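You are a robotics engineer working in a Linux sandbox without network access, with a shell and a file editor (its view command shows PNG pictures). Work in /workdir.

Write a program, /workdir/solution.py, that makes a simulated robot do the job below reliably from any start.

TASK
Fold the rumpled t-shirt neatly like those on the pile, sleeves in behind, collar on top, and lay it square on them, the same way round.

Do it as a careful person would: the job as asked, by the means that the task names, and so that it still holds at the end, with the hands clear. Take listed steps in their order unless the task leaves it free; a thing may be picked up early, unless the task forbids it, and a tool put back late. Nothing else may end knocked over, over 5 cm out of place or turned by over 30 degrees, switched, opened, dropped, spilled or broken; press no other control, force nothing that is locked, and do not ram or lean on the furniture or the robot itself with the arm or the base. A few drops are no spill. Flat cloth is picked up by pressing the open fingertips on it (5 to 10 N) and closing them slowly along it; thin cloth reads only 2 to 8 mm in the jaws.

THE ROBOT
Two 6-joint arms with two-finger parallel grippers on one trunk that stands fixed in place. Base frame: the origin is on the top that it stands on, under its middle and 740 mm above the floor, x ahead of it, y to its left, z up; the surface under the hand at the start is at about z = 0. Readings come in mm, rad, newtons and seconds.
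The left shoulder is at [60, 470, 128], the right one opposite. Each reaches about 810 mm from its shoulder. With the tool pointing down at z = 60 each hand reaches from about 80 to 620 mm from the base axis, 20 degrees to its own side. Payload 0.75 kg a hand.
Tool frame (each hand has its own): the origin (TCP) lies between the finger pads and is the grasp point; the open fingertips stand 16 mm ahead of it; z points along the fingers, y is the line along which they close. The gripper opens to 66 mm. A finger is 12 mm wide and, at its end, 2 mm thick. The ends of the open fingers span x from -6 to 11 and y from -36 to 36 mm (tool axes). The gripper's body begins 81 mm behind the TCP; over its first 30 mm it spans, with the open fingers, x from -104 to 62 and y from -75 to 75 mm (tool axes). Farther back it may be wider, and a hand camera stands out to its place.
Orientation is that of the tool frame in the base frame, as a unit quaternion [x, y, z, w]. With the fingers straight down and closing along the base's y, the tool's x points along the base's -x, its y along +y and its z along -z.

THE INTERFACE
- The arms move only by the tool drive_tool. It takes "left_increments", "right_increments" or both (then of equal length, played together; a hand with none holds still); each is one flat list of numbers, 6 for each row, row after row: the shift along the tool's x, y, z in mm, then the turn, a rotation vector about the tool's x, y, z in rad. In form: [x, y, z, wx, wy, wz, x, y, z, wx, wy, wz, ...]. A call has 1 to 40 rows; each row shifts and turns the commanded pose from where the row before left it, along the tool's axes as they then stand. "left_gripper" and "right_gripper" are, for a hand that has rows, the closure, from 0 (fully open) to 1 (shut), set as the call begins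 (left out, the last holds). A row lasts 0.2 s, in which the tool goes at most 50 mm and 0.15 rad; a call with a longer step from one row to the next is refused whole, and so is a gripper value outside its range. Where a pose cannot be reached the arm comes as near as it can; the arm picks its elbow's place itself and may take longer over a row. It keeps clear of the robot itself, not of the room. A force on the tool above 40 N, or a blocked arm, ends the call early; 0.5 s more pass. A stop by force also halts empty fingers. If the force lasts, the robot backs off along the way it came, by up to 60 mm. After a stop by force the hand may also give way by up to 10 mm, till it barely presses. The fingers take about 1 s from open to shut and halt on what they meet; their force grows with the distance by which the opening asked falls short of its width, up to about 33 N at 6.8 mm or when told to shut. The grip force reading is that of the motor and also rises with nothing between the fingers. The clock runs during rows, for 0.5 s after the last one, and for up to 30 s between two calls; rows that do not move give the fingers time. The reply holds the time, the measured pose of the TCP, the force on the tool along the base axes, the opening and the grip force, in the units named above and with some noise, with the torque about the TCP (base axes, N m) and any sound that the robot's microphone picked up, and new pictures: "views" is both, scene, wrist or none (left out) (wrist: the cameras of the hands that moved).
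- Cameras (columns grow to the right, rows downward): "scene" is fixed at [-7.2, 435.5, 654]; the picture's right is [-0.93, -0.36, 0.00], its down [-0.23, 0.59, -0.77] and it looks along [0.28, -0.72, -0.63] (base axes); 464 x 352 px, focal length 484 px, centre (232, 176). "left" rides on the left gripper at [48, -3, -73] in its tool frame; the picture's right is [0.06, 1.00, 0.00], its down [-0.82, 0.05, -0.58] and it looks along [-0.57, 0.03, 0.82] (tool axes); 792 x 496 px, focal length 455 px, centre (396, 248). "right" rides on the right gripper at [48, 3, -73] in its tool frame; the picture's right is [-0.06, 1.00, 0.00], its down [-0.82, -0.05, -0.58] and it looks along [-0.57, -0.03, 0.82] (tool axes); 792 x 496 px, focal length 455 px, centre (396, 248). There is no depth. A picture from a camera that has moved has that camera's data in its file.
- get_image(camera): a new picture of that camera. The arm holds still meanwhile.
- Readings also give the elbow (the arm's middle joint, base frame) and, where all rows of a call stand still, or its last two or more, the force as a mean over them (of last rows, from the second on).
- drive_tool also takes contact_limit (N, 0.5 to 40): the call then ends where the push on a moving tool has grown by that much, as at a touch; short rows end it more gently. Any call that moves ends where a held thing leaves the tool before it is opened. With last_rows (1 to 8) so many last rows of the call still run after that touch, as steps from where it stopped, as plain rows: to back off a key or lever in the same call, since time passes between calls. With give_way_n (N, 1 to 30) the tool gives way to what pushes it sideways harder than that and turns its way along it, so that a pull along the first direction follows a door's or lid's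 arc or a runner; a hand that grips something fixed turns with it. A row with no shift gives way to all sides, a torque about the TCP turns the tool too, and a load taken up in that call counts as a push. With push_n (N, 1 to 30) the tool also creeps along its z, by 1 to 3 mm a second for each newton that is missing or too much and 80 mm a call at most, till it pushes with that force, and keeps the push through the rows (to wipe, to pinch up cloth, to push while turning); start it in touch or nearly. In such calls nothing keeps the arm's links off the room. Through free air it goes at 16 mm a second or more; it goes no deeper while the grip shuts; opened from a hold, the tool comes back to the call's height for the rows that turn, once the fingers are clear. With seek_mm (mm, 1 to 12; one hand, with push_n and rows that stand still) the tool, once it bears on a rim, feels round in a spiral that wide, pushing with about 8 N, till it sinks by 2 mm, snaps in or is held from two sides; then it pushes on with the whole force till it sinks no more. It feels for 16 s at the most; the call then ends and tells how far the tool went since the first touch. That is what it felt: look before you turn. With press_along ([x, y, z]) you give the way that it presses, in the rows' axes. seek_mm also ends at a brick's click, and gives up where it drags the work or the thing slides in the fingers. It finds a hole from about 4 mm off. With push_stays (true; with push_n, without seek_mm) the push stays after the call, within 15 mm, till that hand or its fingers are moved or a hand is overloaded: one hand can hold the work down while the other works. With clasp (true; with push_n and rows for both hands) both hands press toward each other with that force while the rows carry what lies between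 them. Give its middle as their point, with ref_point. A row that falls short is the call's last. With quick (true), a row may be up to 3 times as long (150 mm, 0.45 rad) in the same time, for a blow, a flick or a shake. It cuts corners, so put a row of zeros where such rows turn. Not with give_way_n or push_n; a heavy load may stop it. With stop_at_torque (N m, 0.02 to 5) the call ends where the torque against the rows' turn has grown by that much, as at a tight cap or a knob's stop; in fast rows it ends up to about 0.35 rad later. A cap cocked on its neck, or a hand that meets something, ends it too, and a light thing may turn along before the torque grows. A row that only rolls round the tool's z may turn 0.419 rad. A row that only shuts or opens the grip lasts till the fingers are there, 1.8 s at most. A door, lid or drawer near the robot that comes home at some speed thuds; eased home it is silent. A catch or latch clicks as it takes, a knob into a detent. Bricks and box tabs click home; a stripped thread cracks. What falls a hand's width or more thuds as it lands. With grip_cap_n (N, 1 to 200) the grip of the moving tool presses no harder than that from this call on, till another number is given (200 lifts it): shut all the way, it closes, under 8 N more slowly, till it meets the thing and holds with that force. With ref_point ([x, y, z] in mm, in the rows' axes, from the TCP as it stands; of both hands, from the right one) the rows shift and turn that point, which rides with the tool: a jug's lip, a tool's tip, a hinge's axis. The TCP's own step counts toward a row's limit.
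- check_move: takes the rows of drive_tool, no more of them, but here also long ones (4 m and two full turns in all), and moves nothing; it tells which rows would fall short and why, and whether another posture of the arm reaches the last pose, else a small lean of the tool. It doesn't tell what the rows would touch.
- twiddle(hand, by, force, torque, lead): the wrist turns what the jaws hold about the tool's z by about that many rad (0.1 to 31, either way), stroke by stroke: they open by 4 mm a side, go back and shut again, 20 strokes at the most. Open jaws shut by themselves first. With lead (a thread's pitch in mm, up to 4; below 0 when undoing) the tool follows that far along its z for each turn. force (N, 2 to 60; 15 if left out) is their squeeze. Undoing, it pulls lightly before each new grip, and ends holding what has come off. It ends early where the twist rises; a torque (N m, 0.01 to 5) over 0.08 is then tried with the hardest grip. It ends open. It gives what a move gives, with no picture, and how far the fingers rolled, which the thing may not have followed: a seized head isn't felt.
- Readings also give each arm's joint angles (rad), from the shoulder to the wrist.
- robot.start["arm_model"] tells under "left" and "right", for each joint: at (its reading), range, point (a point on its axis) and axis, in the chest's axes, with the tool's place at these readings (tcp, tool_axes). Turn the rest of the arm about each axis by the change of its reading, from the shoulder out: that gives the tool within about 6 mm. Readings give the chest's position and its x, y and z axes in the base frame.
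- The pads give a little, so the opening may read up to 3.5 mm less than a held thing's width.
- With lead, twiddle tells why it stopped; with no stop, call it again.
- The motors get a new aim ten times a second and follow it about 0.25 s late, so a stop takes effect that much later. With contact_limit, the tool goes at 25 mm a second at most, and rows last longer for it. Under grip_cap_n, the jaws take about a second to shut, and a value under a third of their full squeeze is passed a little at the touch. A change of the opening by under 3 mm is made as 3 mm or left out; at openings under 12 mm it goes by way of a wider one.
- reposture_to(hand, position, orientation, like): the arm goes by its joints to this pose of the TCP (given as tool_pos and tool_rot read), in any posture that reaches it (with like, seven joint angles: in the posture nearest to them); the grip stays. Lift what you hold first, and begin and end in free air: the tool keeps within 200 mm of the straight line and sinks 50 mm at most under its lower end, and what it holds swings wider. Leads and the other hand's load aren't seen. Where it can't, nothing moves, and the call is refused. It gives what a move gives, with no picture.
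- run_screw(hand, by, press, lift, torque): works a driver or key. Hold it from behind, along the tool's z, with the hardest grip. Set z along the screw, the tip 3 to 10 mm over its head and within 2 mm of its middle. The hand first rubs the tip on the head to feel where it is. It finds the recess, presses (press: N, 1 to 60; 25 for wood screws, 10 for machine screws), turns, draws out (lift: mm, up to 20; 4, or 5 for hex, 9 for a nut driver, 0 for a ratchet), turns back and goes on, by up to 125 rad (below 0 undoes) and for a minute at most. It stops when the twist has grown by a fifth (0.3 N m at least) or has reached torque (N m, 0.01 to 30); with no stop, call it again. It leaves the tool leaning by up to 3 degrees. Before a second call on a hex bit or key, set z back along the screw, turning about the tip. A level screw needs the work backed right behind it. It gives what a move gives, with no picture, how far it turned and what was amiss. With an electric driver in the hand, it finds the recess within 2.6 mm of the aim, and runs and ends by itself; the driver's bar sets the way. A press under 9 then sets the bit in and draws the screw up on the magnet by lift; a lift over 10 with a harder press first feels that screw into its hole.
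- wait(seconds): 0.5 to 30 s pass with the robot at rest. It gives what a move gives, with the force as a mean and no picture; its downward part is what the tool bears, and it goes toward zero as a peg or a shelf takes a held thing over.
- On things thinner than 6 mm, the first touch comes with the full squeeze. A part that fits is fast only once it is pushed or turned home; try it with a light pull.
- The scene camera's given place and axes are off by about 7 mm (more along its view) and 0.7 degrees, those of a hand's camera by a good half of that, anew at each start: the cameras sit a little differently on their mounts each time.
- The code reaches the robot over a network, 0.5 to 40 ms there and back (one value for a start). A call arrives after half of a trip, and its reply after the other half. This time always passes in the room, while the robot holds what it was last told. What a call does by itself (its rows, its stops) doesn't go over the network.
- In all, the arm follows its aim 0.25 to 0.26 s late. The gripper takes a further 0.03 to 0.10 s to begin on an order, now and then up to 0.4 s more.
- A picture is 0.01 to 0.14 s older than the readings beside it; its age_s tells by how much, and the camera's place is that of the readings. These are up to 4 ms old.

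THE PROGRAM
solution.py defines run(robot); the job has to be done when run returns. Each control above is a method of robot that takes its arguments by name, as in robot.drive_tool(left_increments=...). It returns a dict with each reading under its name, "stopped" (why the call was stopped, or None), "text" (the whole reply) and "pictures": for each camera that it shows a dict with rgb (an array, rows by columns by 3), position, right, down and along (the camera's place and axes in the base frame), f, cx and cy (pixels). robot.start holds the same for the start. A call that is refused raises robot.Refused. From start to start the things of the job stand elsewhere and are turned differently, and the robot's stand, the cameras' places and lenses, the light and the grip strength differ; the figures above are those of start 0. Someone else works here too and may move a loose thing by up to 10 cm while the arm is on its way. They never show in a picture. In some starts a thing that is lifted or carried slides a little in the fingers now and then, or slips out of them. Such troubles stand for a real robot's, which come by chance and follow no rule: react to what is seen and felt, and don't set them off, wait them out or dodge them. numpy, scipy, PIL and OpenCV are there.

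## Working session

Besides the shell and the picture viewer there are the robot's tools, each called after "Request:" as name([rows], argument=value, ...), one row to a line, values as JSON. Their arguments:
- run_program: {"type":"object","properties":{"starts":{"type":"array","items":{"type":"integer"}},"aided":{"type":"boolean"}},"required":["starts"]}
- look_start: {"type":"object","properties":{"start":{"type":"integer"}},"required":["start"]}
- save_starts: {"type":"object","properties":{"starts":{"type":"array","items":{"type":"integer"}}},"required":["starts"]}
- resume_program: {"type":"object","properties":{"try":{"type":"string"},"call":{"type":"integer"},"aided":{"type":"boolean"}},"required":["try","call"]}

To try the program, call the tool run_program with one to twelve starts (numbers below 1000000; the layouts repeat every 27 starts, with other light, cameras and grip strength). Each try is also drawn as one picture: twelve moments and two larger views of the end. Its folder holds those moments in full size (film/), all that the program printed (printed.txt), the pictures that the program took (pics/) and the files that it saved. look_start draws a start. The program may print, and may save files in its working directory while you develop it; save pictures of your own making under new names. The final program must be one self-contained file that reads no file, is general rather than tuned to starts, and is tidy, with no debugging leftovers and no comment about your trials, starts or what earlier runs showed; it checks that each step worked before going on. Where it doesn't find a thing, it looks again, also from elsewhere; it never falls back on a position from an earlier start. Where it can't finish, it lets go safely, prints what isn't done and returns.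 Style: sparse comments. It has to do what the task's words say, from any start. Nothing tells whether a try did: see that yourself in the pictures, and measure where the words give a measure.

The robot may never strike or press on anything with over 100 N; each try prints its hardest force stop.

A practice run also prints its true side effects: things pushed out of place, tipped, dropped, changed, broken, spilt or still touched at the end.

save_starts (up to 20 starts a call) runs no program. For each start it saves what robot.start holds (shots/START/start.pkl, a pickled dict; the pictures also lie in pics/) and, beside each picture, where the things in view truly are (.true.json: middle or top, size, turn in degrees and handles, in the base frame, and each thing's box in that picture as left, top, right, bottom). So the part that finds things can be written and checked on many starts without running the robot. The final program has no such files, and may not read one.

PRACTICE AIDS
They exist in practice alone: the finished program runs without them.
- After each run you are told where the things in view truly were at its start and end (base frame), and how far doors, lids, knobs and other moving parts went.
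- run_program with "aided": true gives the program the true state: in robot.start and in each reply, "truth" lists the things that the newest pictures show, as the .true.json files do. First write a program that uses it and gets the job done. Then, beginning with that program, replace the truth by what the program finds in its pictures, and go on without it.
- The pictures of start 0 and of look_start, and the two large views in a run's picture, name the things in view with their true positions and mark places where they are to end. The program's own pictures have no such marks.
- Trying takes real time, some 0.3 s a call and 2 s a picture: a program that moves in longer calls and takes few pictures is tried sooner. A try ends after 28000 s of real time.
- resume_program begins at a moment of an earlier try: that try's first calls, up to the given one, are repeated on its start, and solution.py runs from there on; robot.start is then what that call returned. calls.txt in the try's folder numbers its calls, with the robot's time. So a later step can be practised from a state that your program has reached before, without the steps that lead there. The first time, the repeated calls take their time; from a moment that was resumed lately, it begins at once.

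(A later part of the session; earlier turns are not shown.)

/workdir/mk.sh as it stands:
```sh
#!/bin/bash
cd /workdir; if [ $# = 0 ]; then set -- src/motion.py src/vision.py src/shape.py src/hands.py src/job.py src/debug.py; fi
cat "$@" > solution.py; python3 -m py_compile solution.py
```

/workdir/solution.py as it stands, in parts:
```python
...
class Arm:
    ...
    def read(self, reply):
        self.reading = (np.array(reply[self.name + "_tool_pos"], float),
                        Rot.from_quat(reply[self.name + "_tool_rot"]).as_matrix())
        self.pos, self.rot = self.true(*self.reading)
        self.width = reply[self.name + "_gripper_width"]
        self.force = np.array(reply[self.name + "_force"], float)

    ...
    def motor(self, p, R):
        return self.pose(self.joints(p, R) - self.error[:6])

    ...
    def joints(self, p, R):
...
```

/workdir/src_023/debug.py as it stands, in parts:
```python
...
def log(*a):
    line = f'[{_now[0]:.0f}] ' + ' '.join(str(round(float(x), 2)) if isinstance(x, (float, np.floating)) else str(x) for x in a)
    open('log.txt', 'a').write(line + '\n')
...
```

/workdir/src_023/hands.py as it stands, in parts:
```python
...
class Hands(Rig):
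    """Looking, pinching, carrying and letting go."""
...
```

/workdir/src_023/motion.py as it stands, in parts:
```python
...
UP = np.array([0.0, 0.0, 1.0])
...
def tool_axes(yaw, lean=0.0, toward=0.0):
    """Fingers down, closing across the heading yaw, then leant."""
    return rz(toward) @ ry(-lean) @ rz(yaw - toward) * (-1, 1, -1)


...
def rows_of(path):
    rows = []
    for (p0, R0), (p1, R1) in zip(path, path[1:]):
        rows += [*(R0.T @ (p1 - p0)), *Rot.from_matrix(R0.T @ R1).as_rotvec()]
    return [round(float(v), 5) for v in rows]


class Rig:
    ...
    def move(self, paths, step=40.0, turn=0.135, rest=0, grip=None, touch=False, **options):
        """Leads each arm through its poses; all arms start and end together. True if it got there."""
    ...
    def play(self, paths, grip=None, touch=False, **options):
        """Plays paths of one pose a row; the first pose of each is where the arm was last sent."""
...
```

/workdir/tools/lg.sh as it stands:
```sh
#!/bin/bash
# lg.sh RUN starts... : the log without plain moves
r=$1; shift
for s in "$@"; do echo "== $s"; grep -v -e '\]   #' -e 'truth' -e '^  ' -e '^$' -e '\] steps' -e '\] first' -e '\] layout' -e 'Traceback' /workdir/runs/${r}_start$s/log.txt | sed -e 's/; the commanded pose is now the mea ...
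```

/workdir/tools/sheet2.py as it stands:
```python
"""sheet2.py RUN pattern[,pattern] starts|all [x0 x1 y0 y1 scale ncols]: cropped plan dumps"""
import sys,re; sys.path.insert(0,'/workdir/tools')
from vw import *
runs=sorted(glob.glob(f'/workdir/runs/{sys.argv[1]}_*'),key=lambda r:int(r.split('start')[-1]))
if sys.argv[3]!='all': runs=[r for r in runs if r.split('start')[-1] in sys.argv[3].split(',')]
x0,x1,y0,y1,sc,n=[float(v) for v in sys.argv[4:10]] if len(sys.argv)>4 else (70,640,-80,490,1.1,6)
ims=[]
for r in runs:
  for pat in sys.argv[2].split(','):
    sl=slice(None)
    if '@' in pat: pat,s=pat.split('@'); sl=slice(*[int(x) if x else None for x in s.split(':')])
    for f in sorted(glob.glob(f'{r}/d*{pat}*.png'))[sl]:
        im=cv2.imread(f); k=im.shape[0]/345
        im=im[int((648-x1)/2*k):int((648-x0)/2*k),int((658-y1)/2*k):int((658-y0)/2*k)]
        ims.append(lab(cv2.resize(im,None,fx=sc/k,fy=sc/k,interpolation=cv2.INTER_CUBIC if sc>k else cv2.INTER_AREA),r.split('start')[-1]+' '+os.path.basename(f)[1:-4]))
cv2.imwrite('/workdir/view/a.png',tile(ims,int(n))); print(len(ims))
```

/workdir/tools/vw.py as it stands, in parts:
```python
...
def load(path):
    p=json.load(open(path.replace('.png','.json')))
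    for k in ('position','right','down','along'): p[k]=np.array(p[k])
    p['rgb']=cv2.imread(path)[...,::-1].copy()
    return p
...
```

```bash
cd /workdir && cat > exp/sync2.py <<'E'
import re
def run(robot):
    job = Hands(robot); L, R = job.left, job.right
    def res(tag, a=L):
        print(tag, f'{np.round(a.pos).astype(int)} res {np.round(a.pos - a.p).astype(int)} {np.round(Rot.from_matrix(a.R.T @ a.rot).as_rotvec(), 3)} F{a.force[2]}', job.last['stopped'], {k: v for k, v in job.last.items() if 'reach' in k})
    def go(way, step=45.0, turn=0.14, a=L, **o):
        job.move({a: way}, step=step, turn=turn, touch=True, **o)
        a.p, a.R = np.array(way[-1][0], float), way[-1][1]
    def hold(n, **o):
        keep = L.p, L.R; job.hold([L], n, **o); L.p, L.R = keep
    def probe(tag):
        out = []
        for goal in ((1500, 470, 300), (300, -800, 300), (400, 470, 1400)):
            r = robot.check_move(left_increments=rows_of([(L.p, L.R), (np.array(goal, float), tool_axes(0.0))]))
            out.append(re.findall(r'short by [^)]*', r['text'])[:1])
        print('   probe', tag, out)
        return r
    home = (np.array([400., 350, 200]), tool_axes(0.0))
    go([(np.array([400., -420, 300]), tool_axes(0.0))], a=R)
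    go([home]); res('home'); print(probe('home')['text'])
    def back(tag):
        probe(tag)
        go([home]); res('  home after ' + tag)
        go([((400, 350, 100), tool_axes(0.0))]); go([home]); res('  from below'); probe('again')
    go([((400, 350, 100), tool_axes(0.0))]); go([home]); res('  from below'); probe('ref')
    for force, grip in ((6, None), (10, 1.0)):
        go([((400, 350, 40), tool_axes(0.0))], grip=0.3); res('low'); probe('low')
        hold(8, push_n=force); res('pushed'); probe('pushed')
        hold(2, push_n=force); res('pushed'); probe('pushed')
        if grip: hold(2, push_n=force, grip=grip); res('shut'); probe('shut')
        back('push')
        print('   drop z to fit'); 
    go([((300, -300, 200), tool_axes(0.0))]); res('far'); back('far')
    go([((130, 400, 30), tool_axes(0.0))]); res('body'); back('body')
E
./mk.sh src/motion.py src/vision.py src/shape.py src/hands.py exp/sync2.py
```

```text
(no output)
```

Request:
run_program(starts=[1], aided=true)

```text
start 1: the program ran to its end; ended at 39 s after 76 calls; force stops 0; side effects: none; picture: runs/025_start1/film.png
truly, at the start (base frame, mm): orange t-shirt middle [255.0, 135.0, 26.0], its own corners (two of the hem, then the upper outer ends) [[274.0, 131.0, 1.0], [232.0, 183.0, 1.0], [205.0, 216.0, 5.0], [331.0, 72.0, 1.0]], the middle of its top edge [239.0, 249.0, 1.0], 24% lying open; folded orange t-shirt middle [188.0, -196.0, 31.0], turned -75.0 degrees; folded orange t-shirt middle [202.0, -195.0, 10.0], turned -78.0 degrees
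truly, at the end (base frame, mm): orange t-shirt middle [255.0, 135.0, 26.0], its own corners (two of the hem, then the upper outer ends) [[274.0, 131.0, 1.0], [232.0, 183.0, 1.0], [205.0, 216.0, 5.0], [331.0, 72.0, 1.0]], the middle of its top edge [239.0, 249.0, 1.0], 24% lying open; folded orange t-shirt middle [188.0, -196.0, 31.0], turned -75.0 degrees; folded orange t-shirt middle [202.0, -195.0, 10.0], turned -78.0 degrees
nd 0.0 rad; no clear posture reaches the last pose from here']]
   probe push [['short by 884.0 mm and 0.0 rad; no clear posture reaches the last pose from here'], ['short by 799.0 mm and 0.0 rad; no clear posture reaches the last pose from here'], ['short by 985.0 mm and 0.0 rad; no clear posture reaches the last pose from here']]
  home after push [399 350 161] res [ -1   0 -39] [-0.006  0.026 -0.002] F-4.5 None {}
  from below [398 350 159] res [ -2   0 -41] [-0.006  0.026  0.002] F-4.9 None {}
   probe again [['short by 909.0 mm and 0.0 rad; no clear posture reaches the last pose from here'], ['short by 832.0 mm and 0.0 rad; no clear posture reaches the last pose from here'], ['short by 986.0 mm and 0.0 rad; no clear posture reaches the last pose from here']]
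   drop z to fit
far [230 -75  93] res [ -70  225 -107] [-0.014 -0.004  0.002] F-1.9 None {}
   probe far [['short by 1109.0 mm and 0.0 rad; no clear posture reaches the last pose from here'], ['short by 502.0 mm and 0.0 rad; no clear posture reaches the last pose from here'], ['short by 1123.0 mm and 0.0 rad; no clear posture reaches the last pose from here']]
  home after far [401 347 165] res [  1  -3 -35] [-0.006  0.018 -0.   ] F2.7 None {}
  from below [399 351 160] res [ -1   1 -40] [-0.006  0.03   0.   ] F-5.2 None {}
   probe again [['short by 909.0 mm and 0.0 rad; no clear posture reaches the last pose from here'], ['short by 832.0 mm and 0.0 rad; no clear posture reaches the last pose from here'], ['short by 986.0 mm and 0.0 rad; no clear posture reaches the last pose from here']]
body [188 387  38] res [ 58 -13   8] [-0.     0.004 -0.   ] F0.1 None {'left hand out of reach, approached as far as the arm can': "row 7 (row 7: the arm would meet the robot's body; short by 27.0 mm and 0.0 rad)"}
   probe body [['short by 945.0 mm and 0.0 rad; no clear posture reaches the last pose from here'], ['short by 773.0 mm and 0.0 rad; no clear posture reaches the last pose from here'], ['short by 1020.0 mm and 0.0 rad; no clear posture reaches the last pose from here']]
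  home after body [452 340 203] res [ 52 -10   3] [0.004 0.004 0.   ] F-4.4 None {}
  from below [457 340 191] res [ 57 -10  -9] [-0.006  0.034 -0.   ] F-4.8 None {}
   probe again [['short by 989.0 mm and 0.0 rad; no clear posture reaches the last pose from here'], ['short by 915.0 mm and 0.0 rad; no clear posture reaches the last pose from here'], ['short by 1054.0 mm and 0.0 rad; no clear posture reaches the last pose from here']]
```

```bash
cd /workdir && cut -c1-420 runs/025_start1/printed.txt
```

```text
home [397 349 205] res [-3 -1  5] [ 0.004 -0.008 -0.004] F4.1 None {}
   probe home [['short by 927.0 mm and 0.0 rad; no clear posture reaches the last pose from here'], ['short by 851.0 mm and 0.0 rad; no clear posture reaches the last pose from here'], ['short by 1014.0 mm and 0.0 rad; no clear posture reaches the last pose from here']]
left hand would fall short: row 1 (row 1: joint 5 at its end (1 is at the shoulder); short by 1014.0 mm and 0.0 rad; no clear posture reaches the last pose from here)
  from below [400 350 187] res [  0   0 -13] [-0.008  0.032 -0.004] F-4.8 None {}
   probe ref [['short by 927.0 mm and 0.0 rad; no clear posture reaches the last pose from here'], ['short by 851.0 mm and 0.0 rad; no clear posture reaches the last pose from here'], ['short by 1014.0 mm and 0.0 rad; no clear posture reaches the last pose from here']]
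low [401 350  47] res [1 0 7] [ 0.008 -0.006 -0.006] F2.8 None {}
   probe low [['short by 894.0 mm and 0.0 rad; no clear posture reaches the last pose from here'], ['short by 810.0 mm and 0.0 rad; no clear posture reaches the last pose from here'], ['short by 1013.0 mm and 0.0 rad; no clear posture reaches the last pose from here']]
pushed [401 349  25] res [  1  -1 -15] [ 0.008 -0.006 -0.006] F3.7 None {}
   probe pushed [['short by 887.0 mm and 0.0 rad; no clear posture reaches the last pose from here'], ['short by 802.0 mm and 0.0 rad; no clear posture reaches the last pose from here'], ['short by 993.0 mm and 0.0 rad; no clear posture reaches the last pose from here']]
pushed [401 349  20] res [  1  -1 -20] [ 0.01  -0.006 -0.006] F4.0 None {}
   probe pushed [['short by 885.0 mm and 0.0 rad; no clear posture reaches the last pose from here'], ['short by 800.0 mm and 0.0 rad; no clear posture reaches the last pose from here'], ['short by 989.0 mm and 0.0 rad; no clear posture reaches the last pose from here']]
   probe push [['short by 885.0 mm and 0.0 rad; no clear posture reaches the last pose from here'], ['short by 800.0 mm and 0.0 rad; no clear posture reaches the last pose from here'], ['short by 989.0 mm and 0.0 rad; no clear posture reaches the last pose from here']]
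  home after push [398 350 162] res [ -2   0 -38] [-0.002  0.032 -0.   ] F-5.0 None {}
  from below [398 351 162] res [ -2   1 -38] [-0.002  0.032 -0.002] F-5.8 None {}
   probe again [['short by 911.0 mm and 0.0 rad; no clear posture reaches the last pose from here'], ['short by 834.0 mm and 0.0 rad; no clear posture reaches the last pose from here'], ['short by 989.0 mm and 0.0 rad; no clear posture reaches the last pose from here']]
   drop z to fit
low [402 348  21] res [  2  -2 -19] [ 0.008 -0.006 -0.004] F2.7 None {}
   probe low [['short by 885.0 mm and 0.0 rad; no clear posture reaches the last pose from here'], ['short by 799.0 mm and 0.0 rad; no clear posture reaches the last pose from here'], ['short by 989.0 mm and 0.0 rad; no clear posture reaches the last pose from here']]
pushed [401 348  16] res [  1  -2 -24] [ 0.008 -0.008 -0.008] F8.7 None {}
   probe pushed [['short by 884.0 mm and 0.0 rad; no clear posture reaches the last pose from here'], ['short by 799.0 mm and 0.0 rad; no clear posture reaches the last pose from here'], ['short by 985.0 mm and 0.0 rad; no clear posture reaches the last pose from here']]
pushed [401 348  16] res [  1  -2 -24] [ 0.008 -0.008 -0.008] F14.1 None {}
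   probe pushed [['short by 884.0 mm and 0.0 rad; no clear posture reaches the last pose from here'], ['short by 798.0 mm and 0.0 rad; no clear posture reaches the last pose from here'], ['short by 982.0 mm and 0.0 rad; no clear posture reaches the last pose from here']]
shut [402 357  16] res [  2   7 -24] [-0.006 -0.008 -0.01 ] F10.8 None {}
   probe shut [['short by 884.0 mm and 0.0 rad; no clear posture reaches the last pose from here'], ['short by 799.0 mm and 0.0 rad; no clear posture reaches the last pose from here'], ['short by 985.0 mm and 0.0 rad; no clear posture reaches the last pose from here']]
   probe push [['short by 884.0 mm and 0.0 rad; no clear posture reaches the last pose from here'], ['short by 799.0 mm and 0.0 rad; no clear posture reaches the last pose from here'], ['short by 985.0 mm and 0.0 rad; no clear posture reaches the last pose from here']]
  home after push [399 350 161] res [ -1   0 -39] [-0.006  0.026 -0.002] F-4.5 None {}
  from below [398 350 159] res [ -2   0 -41] [-0.006  0.026  0.002] F-4.9 None {}
   probe again [['short by 909.0 mm and 0.0 rad; no clear posture reaches the last pose from here'], ['short by 832.0 mm and 0.0 rad; no clear posture reaches the last pose from here'], ['short by 986.0 mm and 0.0 rad; no clear posture reaches the last pose from here']]
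   drop z to fit
far [230 -75  93] res [ -70  225 -107] [-0.014 -0.004  0.002] F-1.9 None {}
   probe far [['short by 1109.0 mm and 0.0 rad; no clear posture reaches the last pose from here'], ['short by 502.0 mm and 0.0 rad; no clear posture reaches the last pose from here'], ['short by 1123.0 mm and 0.0 rad; no clear posture reaches the last pose from here']]
  home after far [401 347 165] res [  1  -3 -35] [-0.006  0.018 -0.   ] F2.7 None {}
  from below [399 351 160] res [ -1   1 -40] [-0.006  0.03   0.   ] F-5.2 None {}
   probe again [['short by 909.0 mm and 0.0 rad; no clear posture reaches the last pose from here'], ['short by 832.0 mm and 0.0 rad; no clear posture reaches the last pose from here'], ['short by 986.0 mm and 0.0 rad; no clear posture reaches the last pose from here']]
body [188 387  38] res [ 58 -13   8] [-0.     0.004 -0.   ] F0.1 None {'left hand out of reach, approached as far as the arm can': "row 7 (row 7: the arm would meet the robot's body; short by 27.0 mm and 0.0 rad)"}
   probe body [['short by 945.0 mm and 0.0 rad; no clear posture reaches the last pose from here'], ['short by 773.0 mm and 0.0 rad; no clear posture reaches the last pose from here'], ['short by 1020.0 mm and 0.0 rad; no clear posture reaches the last pose from here']]
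  home after body [452 340 203] res [ 52 -10   3] [0.004 0.004 0.   ] F-4.4 None {}
  from below [457 340 191] res [ 57 -10  -9] [-0.006  0.034 -0.   ] F-4.8 None {}
   probe again [['short by 989.0 mm and 0.0 rad; no clear posture reaches the last pose from here'], ['short by 915.0 mm and 0.0 rad; no clear posture reaches the last pose from here'], ['short by 1054.0 mm and 0.0 rad; no clear posture reaches the last pose from here']]
```

```bash
cd /workdir && cat > exp/sync3.py <<'E'
def run(robot):
    job = Hands(robot); L, R = job.left, job.right
    def res(tag):
        print(tag, *[f'| {a.name[0]} {np.round(a.pos).astype(int)} res {np.round(a.pos - a.p).astype(int)} {np.round(Rot.from_matrix(a.R.T @ a.rot).as_rotvec(), 3)}' for a in job.arms], job.last['stopped'], {k: v for k, v in job.last.items() if 'reach' in k})
    D = tool_axes(0.0)
    home = {L: (np.array([400., 350, 200]), D), R: (np.array([400., -350, 200]), D)}
    def go(goals, **o):
        return job.move({a: [(np.array(p, float), M)] for a, (p, M) in goals.items()}, touch=True, **o)
    def check(tag):
        go({a: (home[a][0] - 100 * UP, D) for a in job.arms}); go(home); res('   home from below after ' + tag)
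    check('nothing')
    def line(a, end, n): return [(a.p + (np.array(end) - a.p) * k / n, a.R) for k in range(n + 1)]
    go({L: ((300, 420, 60), D), R: ((400, -350, 60), D)})
    ways = {L: line(L, (100, 420, 60), 10), R: line(R, (400, -350, 360), 10)}
    job.play(ways, touch=True); res('short'); print([np.round(w[0]).astype(int).tolist() for w in ways[L]], [int(w[0][2]) for w in ways[R]])
    check('short')
    go({L: ((400, 350, 50), D), R: ((400, -350, 60), D)}, grip=1.0)
    ways = {L: line(L, (400, 350, 0), 10), R: line(R, (400, -350, 110), 10)}
    job.play(ways, touch=True, contact_limit=12); res('contact'); print([int(w[0][2]) for w in ways[R]])
    check('contact')
    go({L: ((400, 350, 50), D), R: ((400, -350, 60), D)}, grip=1.0)
    ways = {L: line(L, (400, 350, -10), 15), R: line(R, (400, -350, 210), 15)}
    job.play(ways, touch=True); res('force'); print([int(w[0][2]) for w in ways[R]])
    check('force')
    ways = {L: line(L, (400, 350, 203), 2), R: line(R, (400, -350, 203), 2)}
    job.play(ways, touch=True, contact_limit=0.5); res('tiny')
    check('tiny')
E
./mk.sh src/motion.py src/vision.py src/shape.py src/hands.py exp/sync3.py
```

```text
(no output)
```

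Request:
run_program(starts=[1], aided=true)

```text
start 1: the program ran to its end; ended at 26 s after 17 calls; force stops 1, the hardest at 51 N; side effects: none; picture: runs/026_start1/film.png
truly, at the start (base frame, mm): orange t-shirt middle [255.0, 135.0, 26.0], its own corners (two of the hem, then the upper outer ends) [[274.0, 131.0, 1.0], [232.0, 183.0, 1.0], [205.0, 216.0, 5.0], [331.0, 72.0, 1.0]], the middle of its top edge [239.0, 249.0, 1.0], 24% lying open; folded orange t-shirt middle [188.0, -196.0, 31.0], turned -75.0 degrees; folded orange t-shirt middle [202.0, -195.0, 10.0], turned -78.0 degrees
truly, at the end (base frame, mm): orange t-shirt middle [255.0, 135.0, 26.0], its own corners (two of the hem, then the upper outer ends) [[274.0, 131.0, 1.0], [232.0, 183.0, 1.0], [205.0, 216.0, 5.0], [331.0, 72.0, 1.0]], the middle of its top edge [239.0, 249.0, 1.0], 24% lying open; folded orange t-shirt middle [188.0, -196.0, 31.0], turned -75.0 degrees; folded orange t-shirt middle [202.0, -195.0, 10.0], turned -78.0 degrees
   home from below after nothing | l [400 350 188] res [  0   0 -12] [-0.008  0.03   0.002] | r [ 401 -350  188] res [  1   0 -12] [ 0.016  0.03  -0.002] None {}
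short | l [186 418  61] res [0 0 0] [0. 0. 0.] | r [ 400 -349  259] res [0 0 0] [0. 0. 0.] None {'left hand out of reach, approached as far as the arm can': "row 7 (row 7: the arm would meet the robot's body; short by 20.0 mm and 0.0 rad)"}
[[300, 420, 60], [280, 420, 60], [260, 420, 60], [240, 420, 60], [220, 420, 60], [200, 420, 60], [180, 420, 60], [160, 420, 60], [140, 420, 60], [120, 420, 60], [100, 420, 60]] [60, 90, 120, 150, 180, 210, 240, 270, 300, 330, 360]
   home from below after short | l [397 351 184] res [ -3   1 -16] [-0.008  0.034  0.   ] | r [ 401 -350  199] res [ 1  0 -1] [0.    0.    0.008] None {}
contact | l [401 351  16] res [0 0 0] [0. 0. 0.] | r [ 403 -350  103] res [0 0 0] [0. 0. 0.] stopped in row 10 (left hand): the force on the tool changed by as much as was asked; the commanded pose now lies on the row's line, as far along as the tool got {}
[60, 65, 70, 75, 80, 85, 90, 95, 100, 105, 110]
   home from below after contact | l [399 350 189] res [ -1   0 -11] [-0.01   0.022 -0.   ] | r [ 399 -351  184] res [ -1  -1 -16] [0.012 0.034 0.004] None {}
force | l [403 348  16] res [0 0 0] [0. 0. 0.] | r [ 398 -350  176] res [0 0 0] [0. 0. 0.] stopped in row 15 (left hand): the force on the tool passed its limit at 51 N (the readings are from after the stop); the commanded pose is now the measured one {}
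[60, 70, 80, 90, 100, 110, 120, 130, 140, 150, 160, 170, 180, 190, 200, 210]
   home from below after force | l [401 352 188] res [  1   2 -12] [-0.008  0.03  -0.   ] | r [ 399 -351  184] res [ -1  -1 -16] [ 0.012  0.034 -0.002] None {}
tiny | l [402 351 187] res [0 0 0] [0. 0. 0.] | r [ 401 -350  185] res [0 0 0] [0. 0. 0.] stopped in row 1 (right hand): the force on the tool changed by as much as was asked; the commanded pose now lies on the row's line, as far along as the tool got {}
   home from below after tiny | l [397 351 189] res [ -3   1 -11] [-0.004  0.006 -0.   ] | r [ 397 -351  190] res [ -3  -1 -10] [0.002 0.006 0.   ] None {}
```

```bash
cd /workdir && cut -c1-460 runs/026_start1/printed.txt
```

```text
   home from below after nothing | l [400 350 188] res [  0   0 -12] [-0.008  0.03   0.002] | r [ 401 -350  188] res [  1   0 -12] [ 0.016  0.03  -0.002] None {}
short | l [186 418  61] res [0 0 0] [0. 0. 0.] | r [ 400 -349  259] res [0 0 0] [0. 0. 0.] None {'left hand out of reach, approached as far as the arm can': "row 7 (row 7: the arm would meet the robot's body; short by 20.0 mm and 0.0 rad)"}
[[300, 420, 60], [280, 420, 60], [260, 420, 60], [240, 420, 60], [220, 420, 60], [200, 420, 60], [180, 420, 60], [160, 420, 60], [140, 420, 60], [120, 420, 60], [100, 420, 60]] [60, 90, 120, 150, 180, 210, 240, 270, 300, 330, 360]
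   home from below after short | l [397 351 184] res [ -3   1 -16] [-0.008  0.034  0.   ] | r [ 401 -350  199] res [ 1  0 -1] [0.    0.    0.008] None {}
contact | l [401 351  16] res [0 0 0] [0. 0. 0.] | r [ 403 -350  103] res [0 0 0] [0. 0. 0.] stopped in row 10 (left hand): the force on the tool changed by as much as was asked; the commanded pose now lies on the row's line, as far along as the tool got {}
[60, 65, 70, 75, 80, 85, 90, 95, 100, 105, 110]
   home from below after contact | l [399 350 189] res [ -1   0 -11] [-0.01   0.022 -0.   ] | r [ 399 -351  184] res [ -1  -1 -16] [0.012 0.034 0.004] None {}
force | l [403 348  16] res [0 0 0] [0. 0. 0.] | r [ 398 -350  176] res [0 0 0] [0. 0. 0.] stopped in row 15 (left hand): the force on the tool passed its limit at 51 N (the readings are from after the stop); the commanded pose is now the measured one {}
[60, 70, 80, 90, 100, 110, 120, 130, 140, 150, 160, 170, 180, 190, 200, 210]
   home from below after force | l [401 352 188] res [  1   2 -12] [-0.008  0.03  -0.   ] | r [ 399 -351  184] res [ -1  -1 -16] [ 0.012  0.034 -0.002] None {}
tiny | l [402 351 187] res [0 0 0] [0. 0. 0.] | r [ 401 -350  185] res [0 0 0] [0. 0. 0.] stopped in row 1 (right hand): the force on the tool changed by as much as was asked; the commanded pose now lies on the row's line, as far along as the tool got {}
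   home from below after tiny | l [397 351 189] res [ -3   1 -11] [-0.004  0.006 -0.   ] | r [ 397 -351  190] res [ -3  -1 -10] [0.002 0.006 0.   ] None {}
```

```bash
cd /workdir && python3 tools/sheet2.py 023 tip,laid,side,shoulder 15 60 640 -200 620 0.85 6; W=150 tools/lg.sh 023 15 20 22 18 | grep -v '\] look'
```

```text
14
== 15
[15] shirt 0.24 83.52 412.65 301.03 -0.03 29.57 97.31 False False True
[38] span 359.62
[59] shirt 0.51 4.74 389.98 15.4 1.92 339.93 89.15 False False True
[81] span 472.43
[105] shirt 0.4 63.38 423.05 309.87 3.13 5.19 4.54 False True False
[129] span 476.27
[149] shirt 0.36 49.93 401.76 273.31 -3.06 37.34 37.34 False True False
[170] span 490
[194] shirt 0.42 64.57 424.82 310.0 3.11 0.52 0.52 False True False
[216] span 490
[237] shirt 0.37 49.56 414.01 303.02 -3.0 35.85 35.85 False True False
[257] span 487.12
[281] shirt 0.44 58.77 422.05 314.52 -2.28 10.53 6.28 False True False
[300] span 483.66
<run_path>.TimeUp
== 20
[15] shirt 0.28 92.48 423.78 309.62 0.71 1.64 1.64 False True False
[38] span 430.29
[59] shirt 0.4 54.11 411.29 320.85 -2.51 70.12 37.3 False True False
[84] span 422.42
[103] shirt 0.39 69.3 424.37 311.35 2.51 1.6 1.75 False False True
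[124] span 433.98
[152] shirt 0.71 12.42 404.45 248.18 -1.46 71.45 71.45 True True False
[152] lay flat (221, 142) 290.0 1.75 1.0
[181] shirt 0.87 15.17 418.58 304.28 1.67 6.41 6.41 True True True
[181] lay flat (221, 142) 298.06 -0.09 -1.0
[205] shirt 0.98 3.08 386.23 287.25 1.42 37.47 29.75 True True True
[205] lay flat (120, 133) 358 0.15 -1
[231] shirt 1.05 1.68 431.74 312.4 1.59 18.24 14.71 True True False
[231] line 378.01
[231] lay flat (np.float64(99.0), np.float64(87.0)) 376 0.01 -1
[250] !!#93 n29 L[256, 392, 41] w4.0 Fz-1.2 R[276, 16, 23] w2.3 Fz-2.5  {'left hand ou': "row 27 (row 27: the arm would meet the robot's body; short b
[251] !!#94 n2 L[252, 391, 40] w4.0 Fz-1.7 R[259, 18, 24] w2.3 Fz-2.4  {'left hand ou': "row 1 (row 1: the arm would meet the robot's body; short by 1
[258] flap left 144.71 crooked 2.56
[258] flap right 54.76 crooked 2.56
[277] rows [152, 160, 162, 164, 166, 170, 170, 170, 170, 168, 168, 170, 172, 174]
[277] strip 425.22 171.18 1.55 [345.70936568 210.16385937]
[300] rows [163, 169, 167, 166, 167, 168, 169, 168, 168, 167, 168, 166, 170, 169]
[300] strip 422.57 169.62 2.82 [331.31031836 104.2903749 ]
<run_path>.TimeUp
== 22
[15] shirt 0.28 65.22 425.63 308.86 -0.21 3.77 4.21 False False True
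[42] span 443.49
[62] shirt 0.74 35.53 424.94 309.0 -2.19 0.48 0.54 False False True
[62] lay flat (221, 142) 298.76 -0.96 1.0
[62] no side hold the left hand cannot get to [ 85. 311. 466.] and the right hand cannot get to [124.  15. 466.]
[83] span 464.96
[106] shirt 0.63 8.33 376.2 201.83 -2.28 75.97 197.35 False False True
[127] span 490
[152] shirt 0.68 35.03 411.46 295.66 2.33 11.59 23.65 False True False
[152] lay flat (221, 142) 290.0 -2.54 -1.0
[152] no side hold the left hand cannot get to [269. 319.   0.] and the right hand cannot get to [464. 452.   0.]
[174] span 434.83
[198] shirt 0.6 34.49 407.05 258.33 -2.43 29.7 34.34 False False True
[198] lay flat (221, 142) 290.0 -2.36 -1.0
[198] no side hold the left hand cannot get to [302. 338.   0.] and the right hand cannot get to [475. 439.   0.]
[198] lay flat (221, 142) 290.0 1.72 -1.0
[226] shirt 0.77 4.7 344.11 252.57 -1.21 63.01 99.51 False False True
[226] lay flat (221, 142) 305.0 -0.23 1.0
[226] no side hold the left hand cannot get to [ 85. 317. 466.] and the right hand cannot get to [124.  15. 466.]
[246] span 430.96
[266] shirt 0.51 61.2 424.61 309.89 -2.35 1.8 0.62 False True False
[288] span 416.24
<run_path>.TimeUp
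== 18
[15] shirt 0.27 88.61 422.25 308.43 0.67 4.12 27.06 False False True
[41] span 448.2
[62] shirt 0.66 13.29 421.95 146.13 -2.32 75.73 95.88 False False True
[62] lay flat (221, 142) 290.0 -0.93 1.0
[88] shirt 0.94 3.45 391.27 278.27 1.69 47.86 34.77 True True True
[88] lay flat (120, 133) 358 -0.12 -1
[121] shirt 1.0 1.59 430.99 291.4 1.58 13.78 14.47 True True False
[121] line 378.45
[121] lay flat (np.float64(99.95833333333333), np.float64(87.95833333333333)) 376 0.05 -1
<run_path>.Trouble: the left hand cannot get to [566. 391. 302.] and the right hand cannot get to [565.  15. 302.]
```

View /workdir/view/a.png

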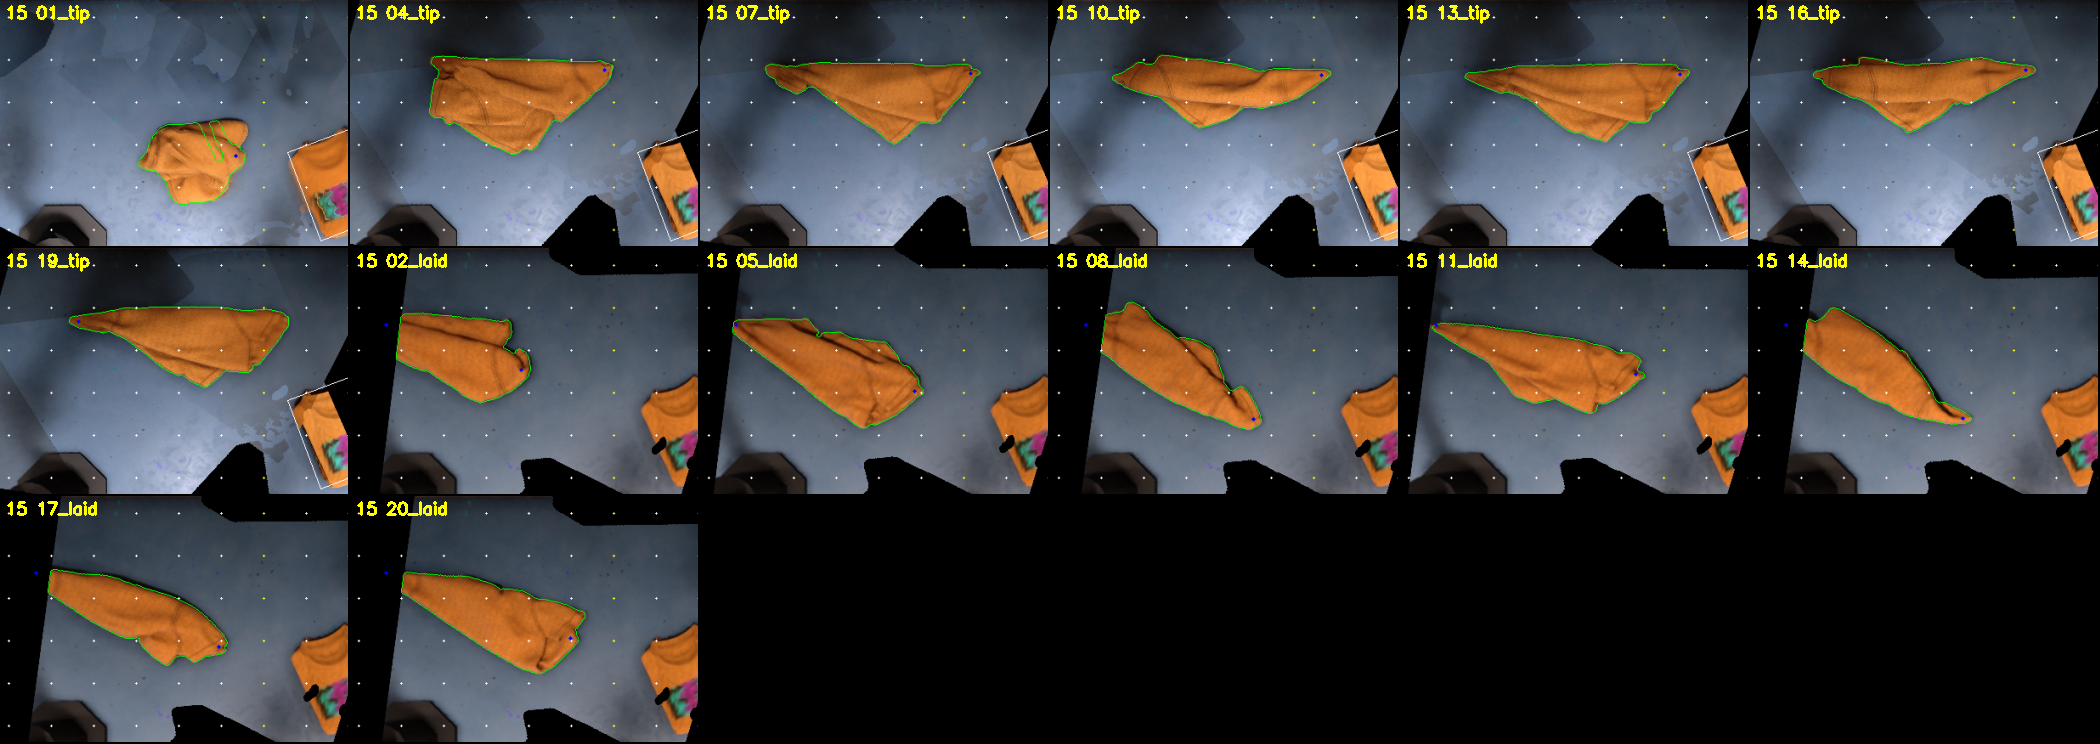

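```bash
cd /workdir && python3 tools/sheet2.py 023 look 20,22 60 640 -200 620 0.85 6; cp view/a.png view/c.png;  python3 tools/sheet2.py 022 look@1:4 all 60 640 -200 620 0.62 9; for s in 0 1 2 3 4 5 6 7 8 9 10 11; do echo "== $s $(grep -e '\] shirt' -e 'no side' runs/022_start$s/log.txt | awk '{printf "%s%s/%s ", $1,$3,$4}')"; done
```

```text
14
34
== 0 [15]0.28/20.84 [63]0.46/28.07 [104]0.37/50.64 [150]0.71/5.74 [175]0.91/7.63 [198]0.95/2.83 
== 1 [15]0.28/72.19 [61]0.6/48.93 [99]0.6/11.52 [125]0.93/11.14 [150]0.96/2.77 
== 2 [14]0.26/51.8 [57]0.67/40.6 [82]0.86/3.17 [109]1.05/1.45 
== 3 [15]0.27/54.4 [63]0.62/37.77 [63]side/hold [105]0.49/25.63 [132]0.8/3.27 [156]0.87/2.04 [178]1.06/2.45 
== 4 [15]0.27/68.99 [57]0.67/29.99 [85]1.0/2.89 
== 5 [14]0.27/46.79 [65]0.7/39.39 [95]0.86/2.91 [122]1.05/1.48 
== 6 [15]0.27/68.42 [54]0.67/35.52 [81]0.94/2.47 [108]1.08/1.56 
== 7 [14]0.27/77.22 [61]0.7/17.21 [86]0.86/3.42 [114]0.98/3.63 [135]0.96/9.9 [158]1.03/1.73 
== 8 [15]0.28/84.83 [58]0.71/30.45 [86]0.99/2.7 [112]1.02/1.51 
== 9 [15]0.27/75.11 [65]0.69/38.05 [94]0.92/3.28 [119]0.98/2.12 [146]0.94/1.77 
== 10 [15]0.28/76.96 [58]0.7/4.61 [83]0.98/2.35 
== 11 [15]0.27/64.08 [62]0.68/2.83 [90]0.94/1.95 [90]side/hold [116]1.01/2.22 
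```

View /workdir/view/c.png

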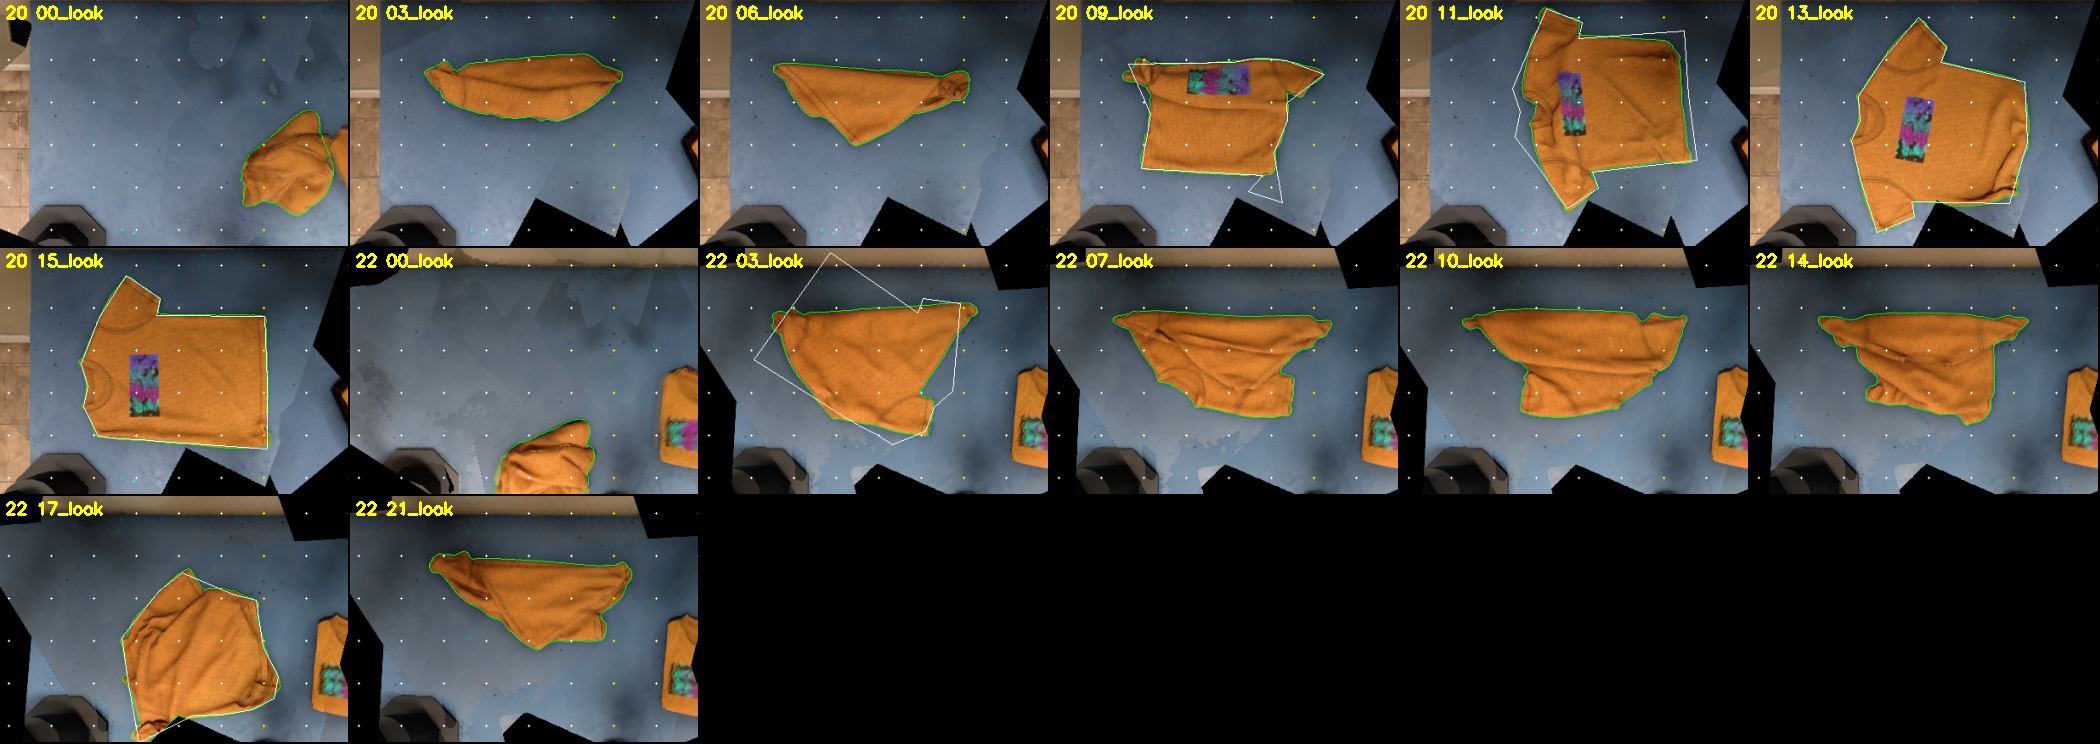

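View /workdir/view/a.png

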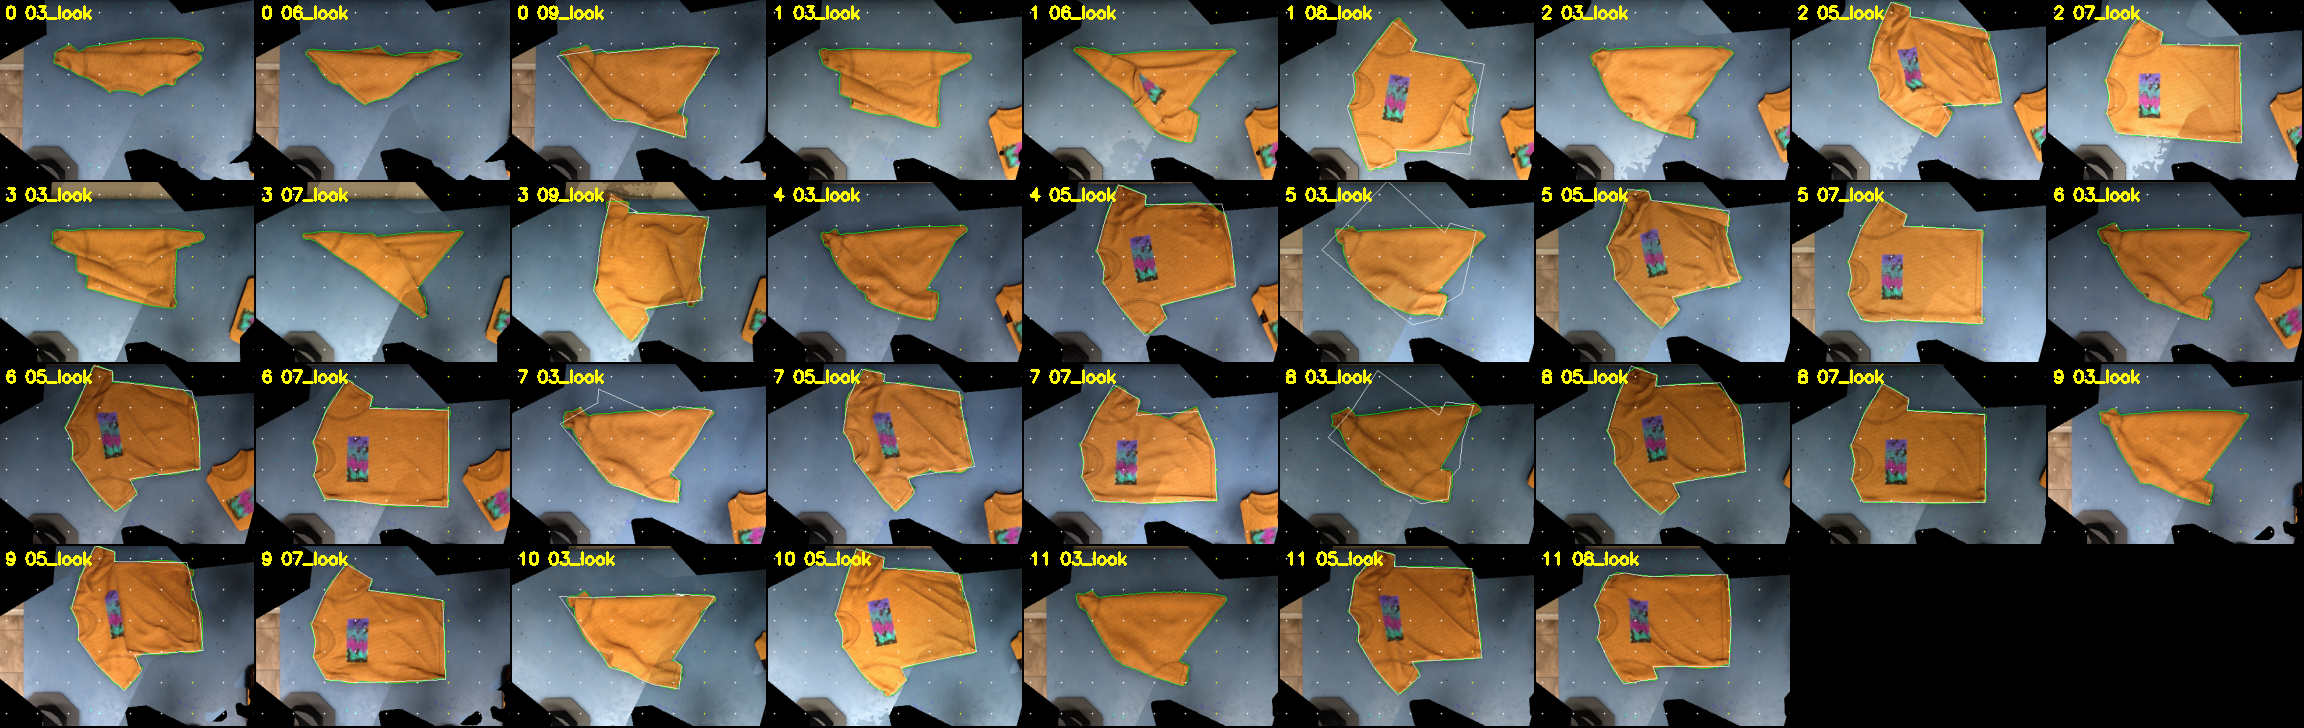

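```bash
cd /workdir && ./mk.sh && cat > tools/shorts.py <<'E'
import sys,re,pickle,numpy as np,glob
ns={}; exec(open('/workdir/solution.py').read(),ns); H=ns['HAND']
start=pickle.load(open('/workdir/shots/0/start.pkl','rb'))
arms={h:ns['Arm'](h,start) for h in('left','right')}
a=arms['left']; print(a.upper,a.fore,a.hand,a.limits.round(2).tolist())
for d in sorted(sum([glob.glob(f'/workdir/runs/{r}_start*') for r in sys.argv[1:]],[])):
    try: st=pickle.load(open(d+'/state.pkl','rb'))
    except: continue
    for l in open(d+'/log.txt'):
        m=re.search(r"!!#(\d+) n(\d+).*\{'(left|right) hand o.*\(row \d+: (.*)",l)
        if not m or int(m[1]) not in st['states']: continue
        a=arms[m[3]]; a.error=st['arms'][m[3]][0]; p,R,c=st['states'][int(m[1])][m[3]]; p,R=a.motor(p,R); q=a.joints(p,R)
        balls,size=p+H[:,:3]@R.T,H[:,3]; off=np.linalg.norm(balls[:,:2]-a.shoulder[:2],axis=1)
        col=np.hypot(off,np.maximum(balls[:,2]-140,0))-size; foot=np.hypot(np.maximum(off-70,0),np.maximum(balls[:,2]-49,0))-0.7*size; w=p-a.hand*R[:,2]-a.shoulder
        mast=np.linalg.norm(a.balls(p,R)[:,:2],axis=1)-ns['RADII']
        print(d[-11:],m[1],m[3][0],np.round(p).astype(int),'q',q.round(2),'col %d(%d) foot %d(%d) wr %d |w| %d mast %d(%d)'%(col.min(),col.argmin(),foot.min(),foot.argmin(),np.hypot(*w[:2]),np.linalg.norm(w),mast.min(),mast.argmin()),m[4][:70])
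E
python3 tools/shorts.py 022 023
```

```text
305.9171783342675 299.9028175926328 199.71915281214268 [[-3.05, 3.05], [-1.82, 1.22], [0.03, 3.11], [-3.05, 3.05], [-1.83, 2.2], [-3.05, 3.05]]
/022_start1 108 l [153 138 442] q [-1.34 -0.55  1.7   0.09  0.91 -2.53] col 334(10) foot 389(10) wr 168 |w| 442 mast 190(8) the arm would meet the robot's body; short by 15.0 mm and 0.209 rad)"}
022_start10 82 l [242 222  32] q [-0.83 -0.15  2.6  -0.79  0.23  3.08] col 170(7) foot 128(10) wr 206 |w| 219 mast 272(10) joint 6 at its end (1 is at the shoulder); short by 0.0 mm and 0.0 rad
/022_start2 48 l [267 403  41] q [-0.66 -0.45  2.79  0.74  0.58  0.26] col 111(4) foot 64(4) wr 139 |w| 165 mast 342(10) the arm would meet the robot's body; short by 17.0 mm and 0.122 rad)"}
/022_start5 49 l [260 385  38] q [-0.69 -0.44  2.78  0.65  0.53 -2.84] col 114(3) foot 67(3) wr 141 |w| 166 mast 370(7) the arm would meet the robot's body; short by 11.0 mm and 0.07 rad)"}
/022_start7 106 r [  93 -239  242] q [ 1.33 -0.89  2.36  0.14  0.96  1.35] col 163(4) foot 217(4) wr 103 |w| 283 mast 242(0) the arm would meet the robot's body; short by 13.0 mm and 0.035 rad)"}
023_start13 48 l [268 400  42] q [-0.62 -0.45  2.78  0.66  0.54 -2.73] col 111(3) foot 66(3) wr 140 |w| 167 mast 381(7) the arm would meet the robot's body; short by 12.0 mm and 0.017 rad)"}
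023_start13 49 l [268 400  42] q [-0.62 -0.46  2.78  0.67  0.53 -2.73] col 110(3) foot 65(3) wr 139 |w| 165 mast 381(7) the arm would meet the robot's body; short by 22.0 mm and 0.122 rad)"}
023_start13 90 l [ 280 -173   86] q [-1.1   0.95  0.7  -0.62  1.01  2.68] col 528(10) foot 478(10) wr 577 |w| 586 mast 197(10) the arm is stretched; short by 0.0 mm and 0.07 rad)'}
023_start14 67 l [262 387  45] q [-0.7  -0.47  2.78  0.68  0.57 -2.83] col 112(3) foot 68(3) wr 139 |w| 167 mast 369(7) the arm would meet the robot's body; short by 14.0 mm and 0.105 rad)"}
023_start14 109 r [ 188 -312   96] q [ 0.48 -0.88  2.85  0.69  0.69  0.52] col 78(4) foot 71(4) wr 83 |w| 145 mast 342(8) the arm can't take that pose from this posture; short by 0.0 mm and 0.
023_start16 48 l [268 402  45] q [-0.63 -0.46  2.78  0.68  0.56  0.38] col 111(4) foot 67(4) wr 140 |w| 167 mast 341(10) the arm would meet the robot's body; short by 5.0 mm and 0.0 rad)"}
023_start16 49 l [266 400  43] q [-0.65 -0.46  2.78  0.69  0.57  0.35] col 109(4) foot 65(4) wr 138 |w| 166 mast 339(10) the arm would meet the robot's body; short by 18.0 mm and 0.105 rad)"}
023_start17 50 l [259 400  42] q [-0.68 -0.45  2.76  0.64  0.63  0.26] col 112(4) foot 68(4) wr 144 |w| 171 mast 341(10) the arm would meet the robot's body; short by 10.0 mm and 0.07 rad)"}
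023_start17 96 r [ 156 -163  498] q [ 1.34 -0.2   0.94 -0.12  1.75  2.83] col 405(10) foot 477(10) wr 200 |w| 564 mast 195(8) the arm would meet the robot's body; short by 20.0 mm and 0.105 rad)"}
023_start20 93 l [256 392  41] q [-0.65 -0.48  2.78  0.56  0.56  0.4 ] col 109(4) foot 66(4) wr 138 |w| 166 mast 336(10) the arm would meet the robot's body; short by 4.0 mm and 0.0 rad)"}
023_start20 94 l [252 391  40] q [-0.68 -0.47  2.78  0.56  0.59  0.37] col 108(4) foot 65(4) wr 138 |w| 166 mast 332(10) the arm would meet the robot's body; short by 15.0 mm and 0.105 rad)"}
023_start21 49 l [257 392  38] q [-0.69 -0.44  2.77  0.62  0.59  0.3 ] col 113(4) foot 67(4) wr 144 |w| 170 mast 334(10) the arm would meet the robot's body; short by 9.0 mm and 0.07 rad)"}
023_start21 91 r [ 140 -210  495] q [ 1.33 -0.28  0.98 -0.09  1.88  2.93] col 393(10) foot 475(10) wr 165 |w| 559 mast 224(8) the arm would meet the robot's body; short by 6.0 mm and 0.035 rad)"}
023_start23 48 l [263 393  43] q [-0.7  -0.45  2.79  0.73  0.57  0.3 ] col 110(4) foot 64(4) wr 138 |w| 164 mast 329(10) the arm would meet the robot's body; short by 16.0 mm and 0.122 rad)"}
023_start23 91 r [ 108 -283  517] q [ 1.33 -0.49  1.05 -0.01  1.92  2.95] col 383(10) foot 474(0) wr 69 |w| 551 mast 289(0) the arm would meet the robot's body; short by 7.0 mm and 0.017 rad)"}
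```

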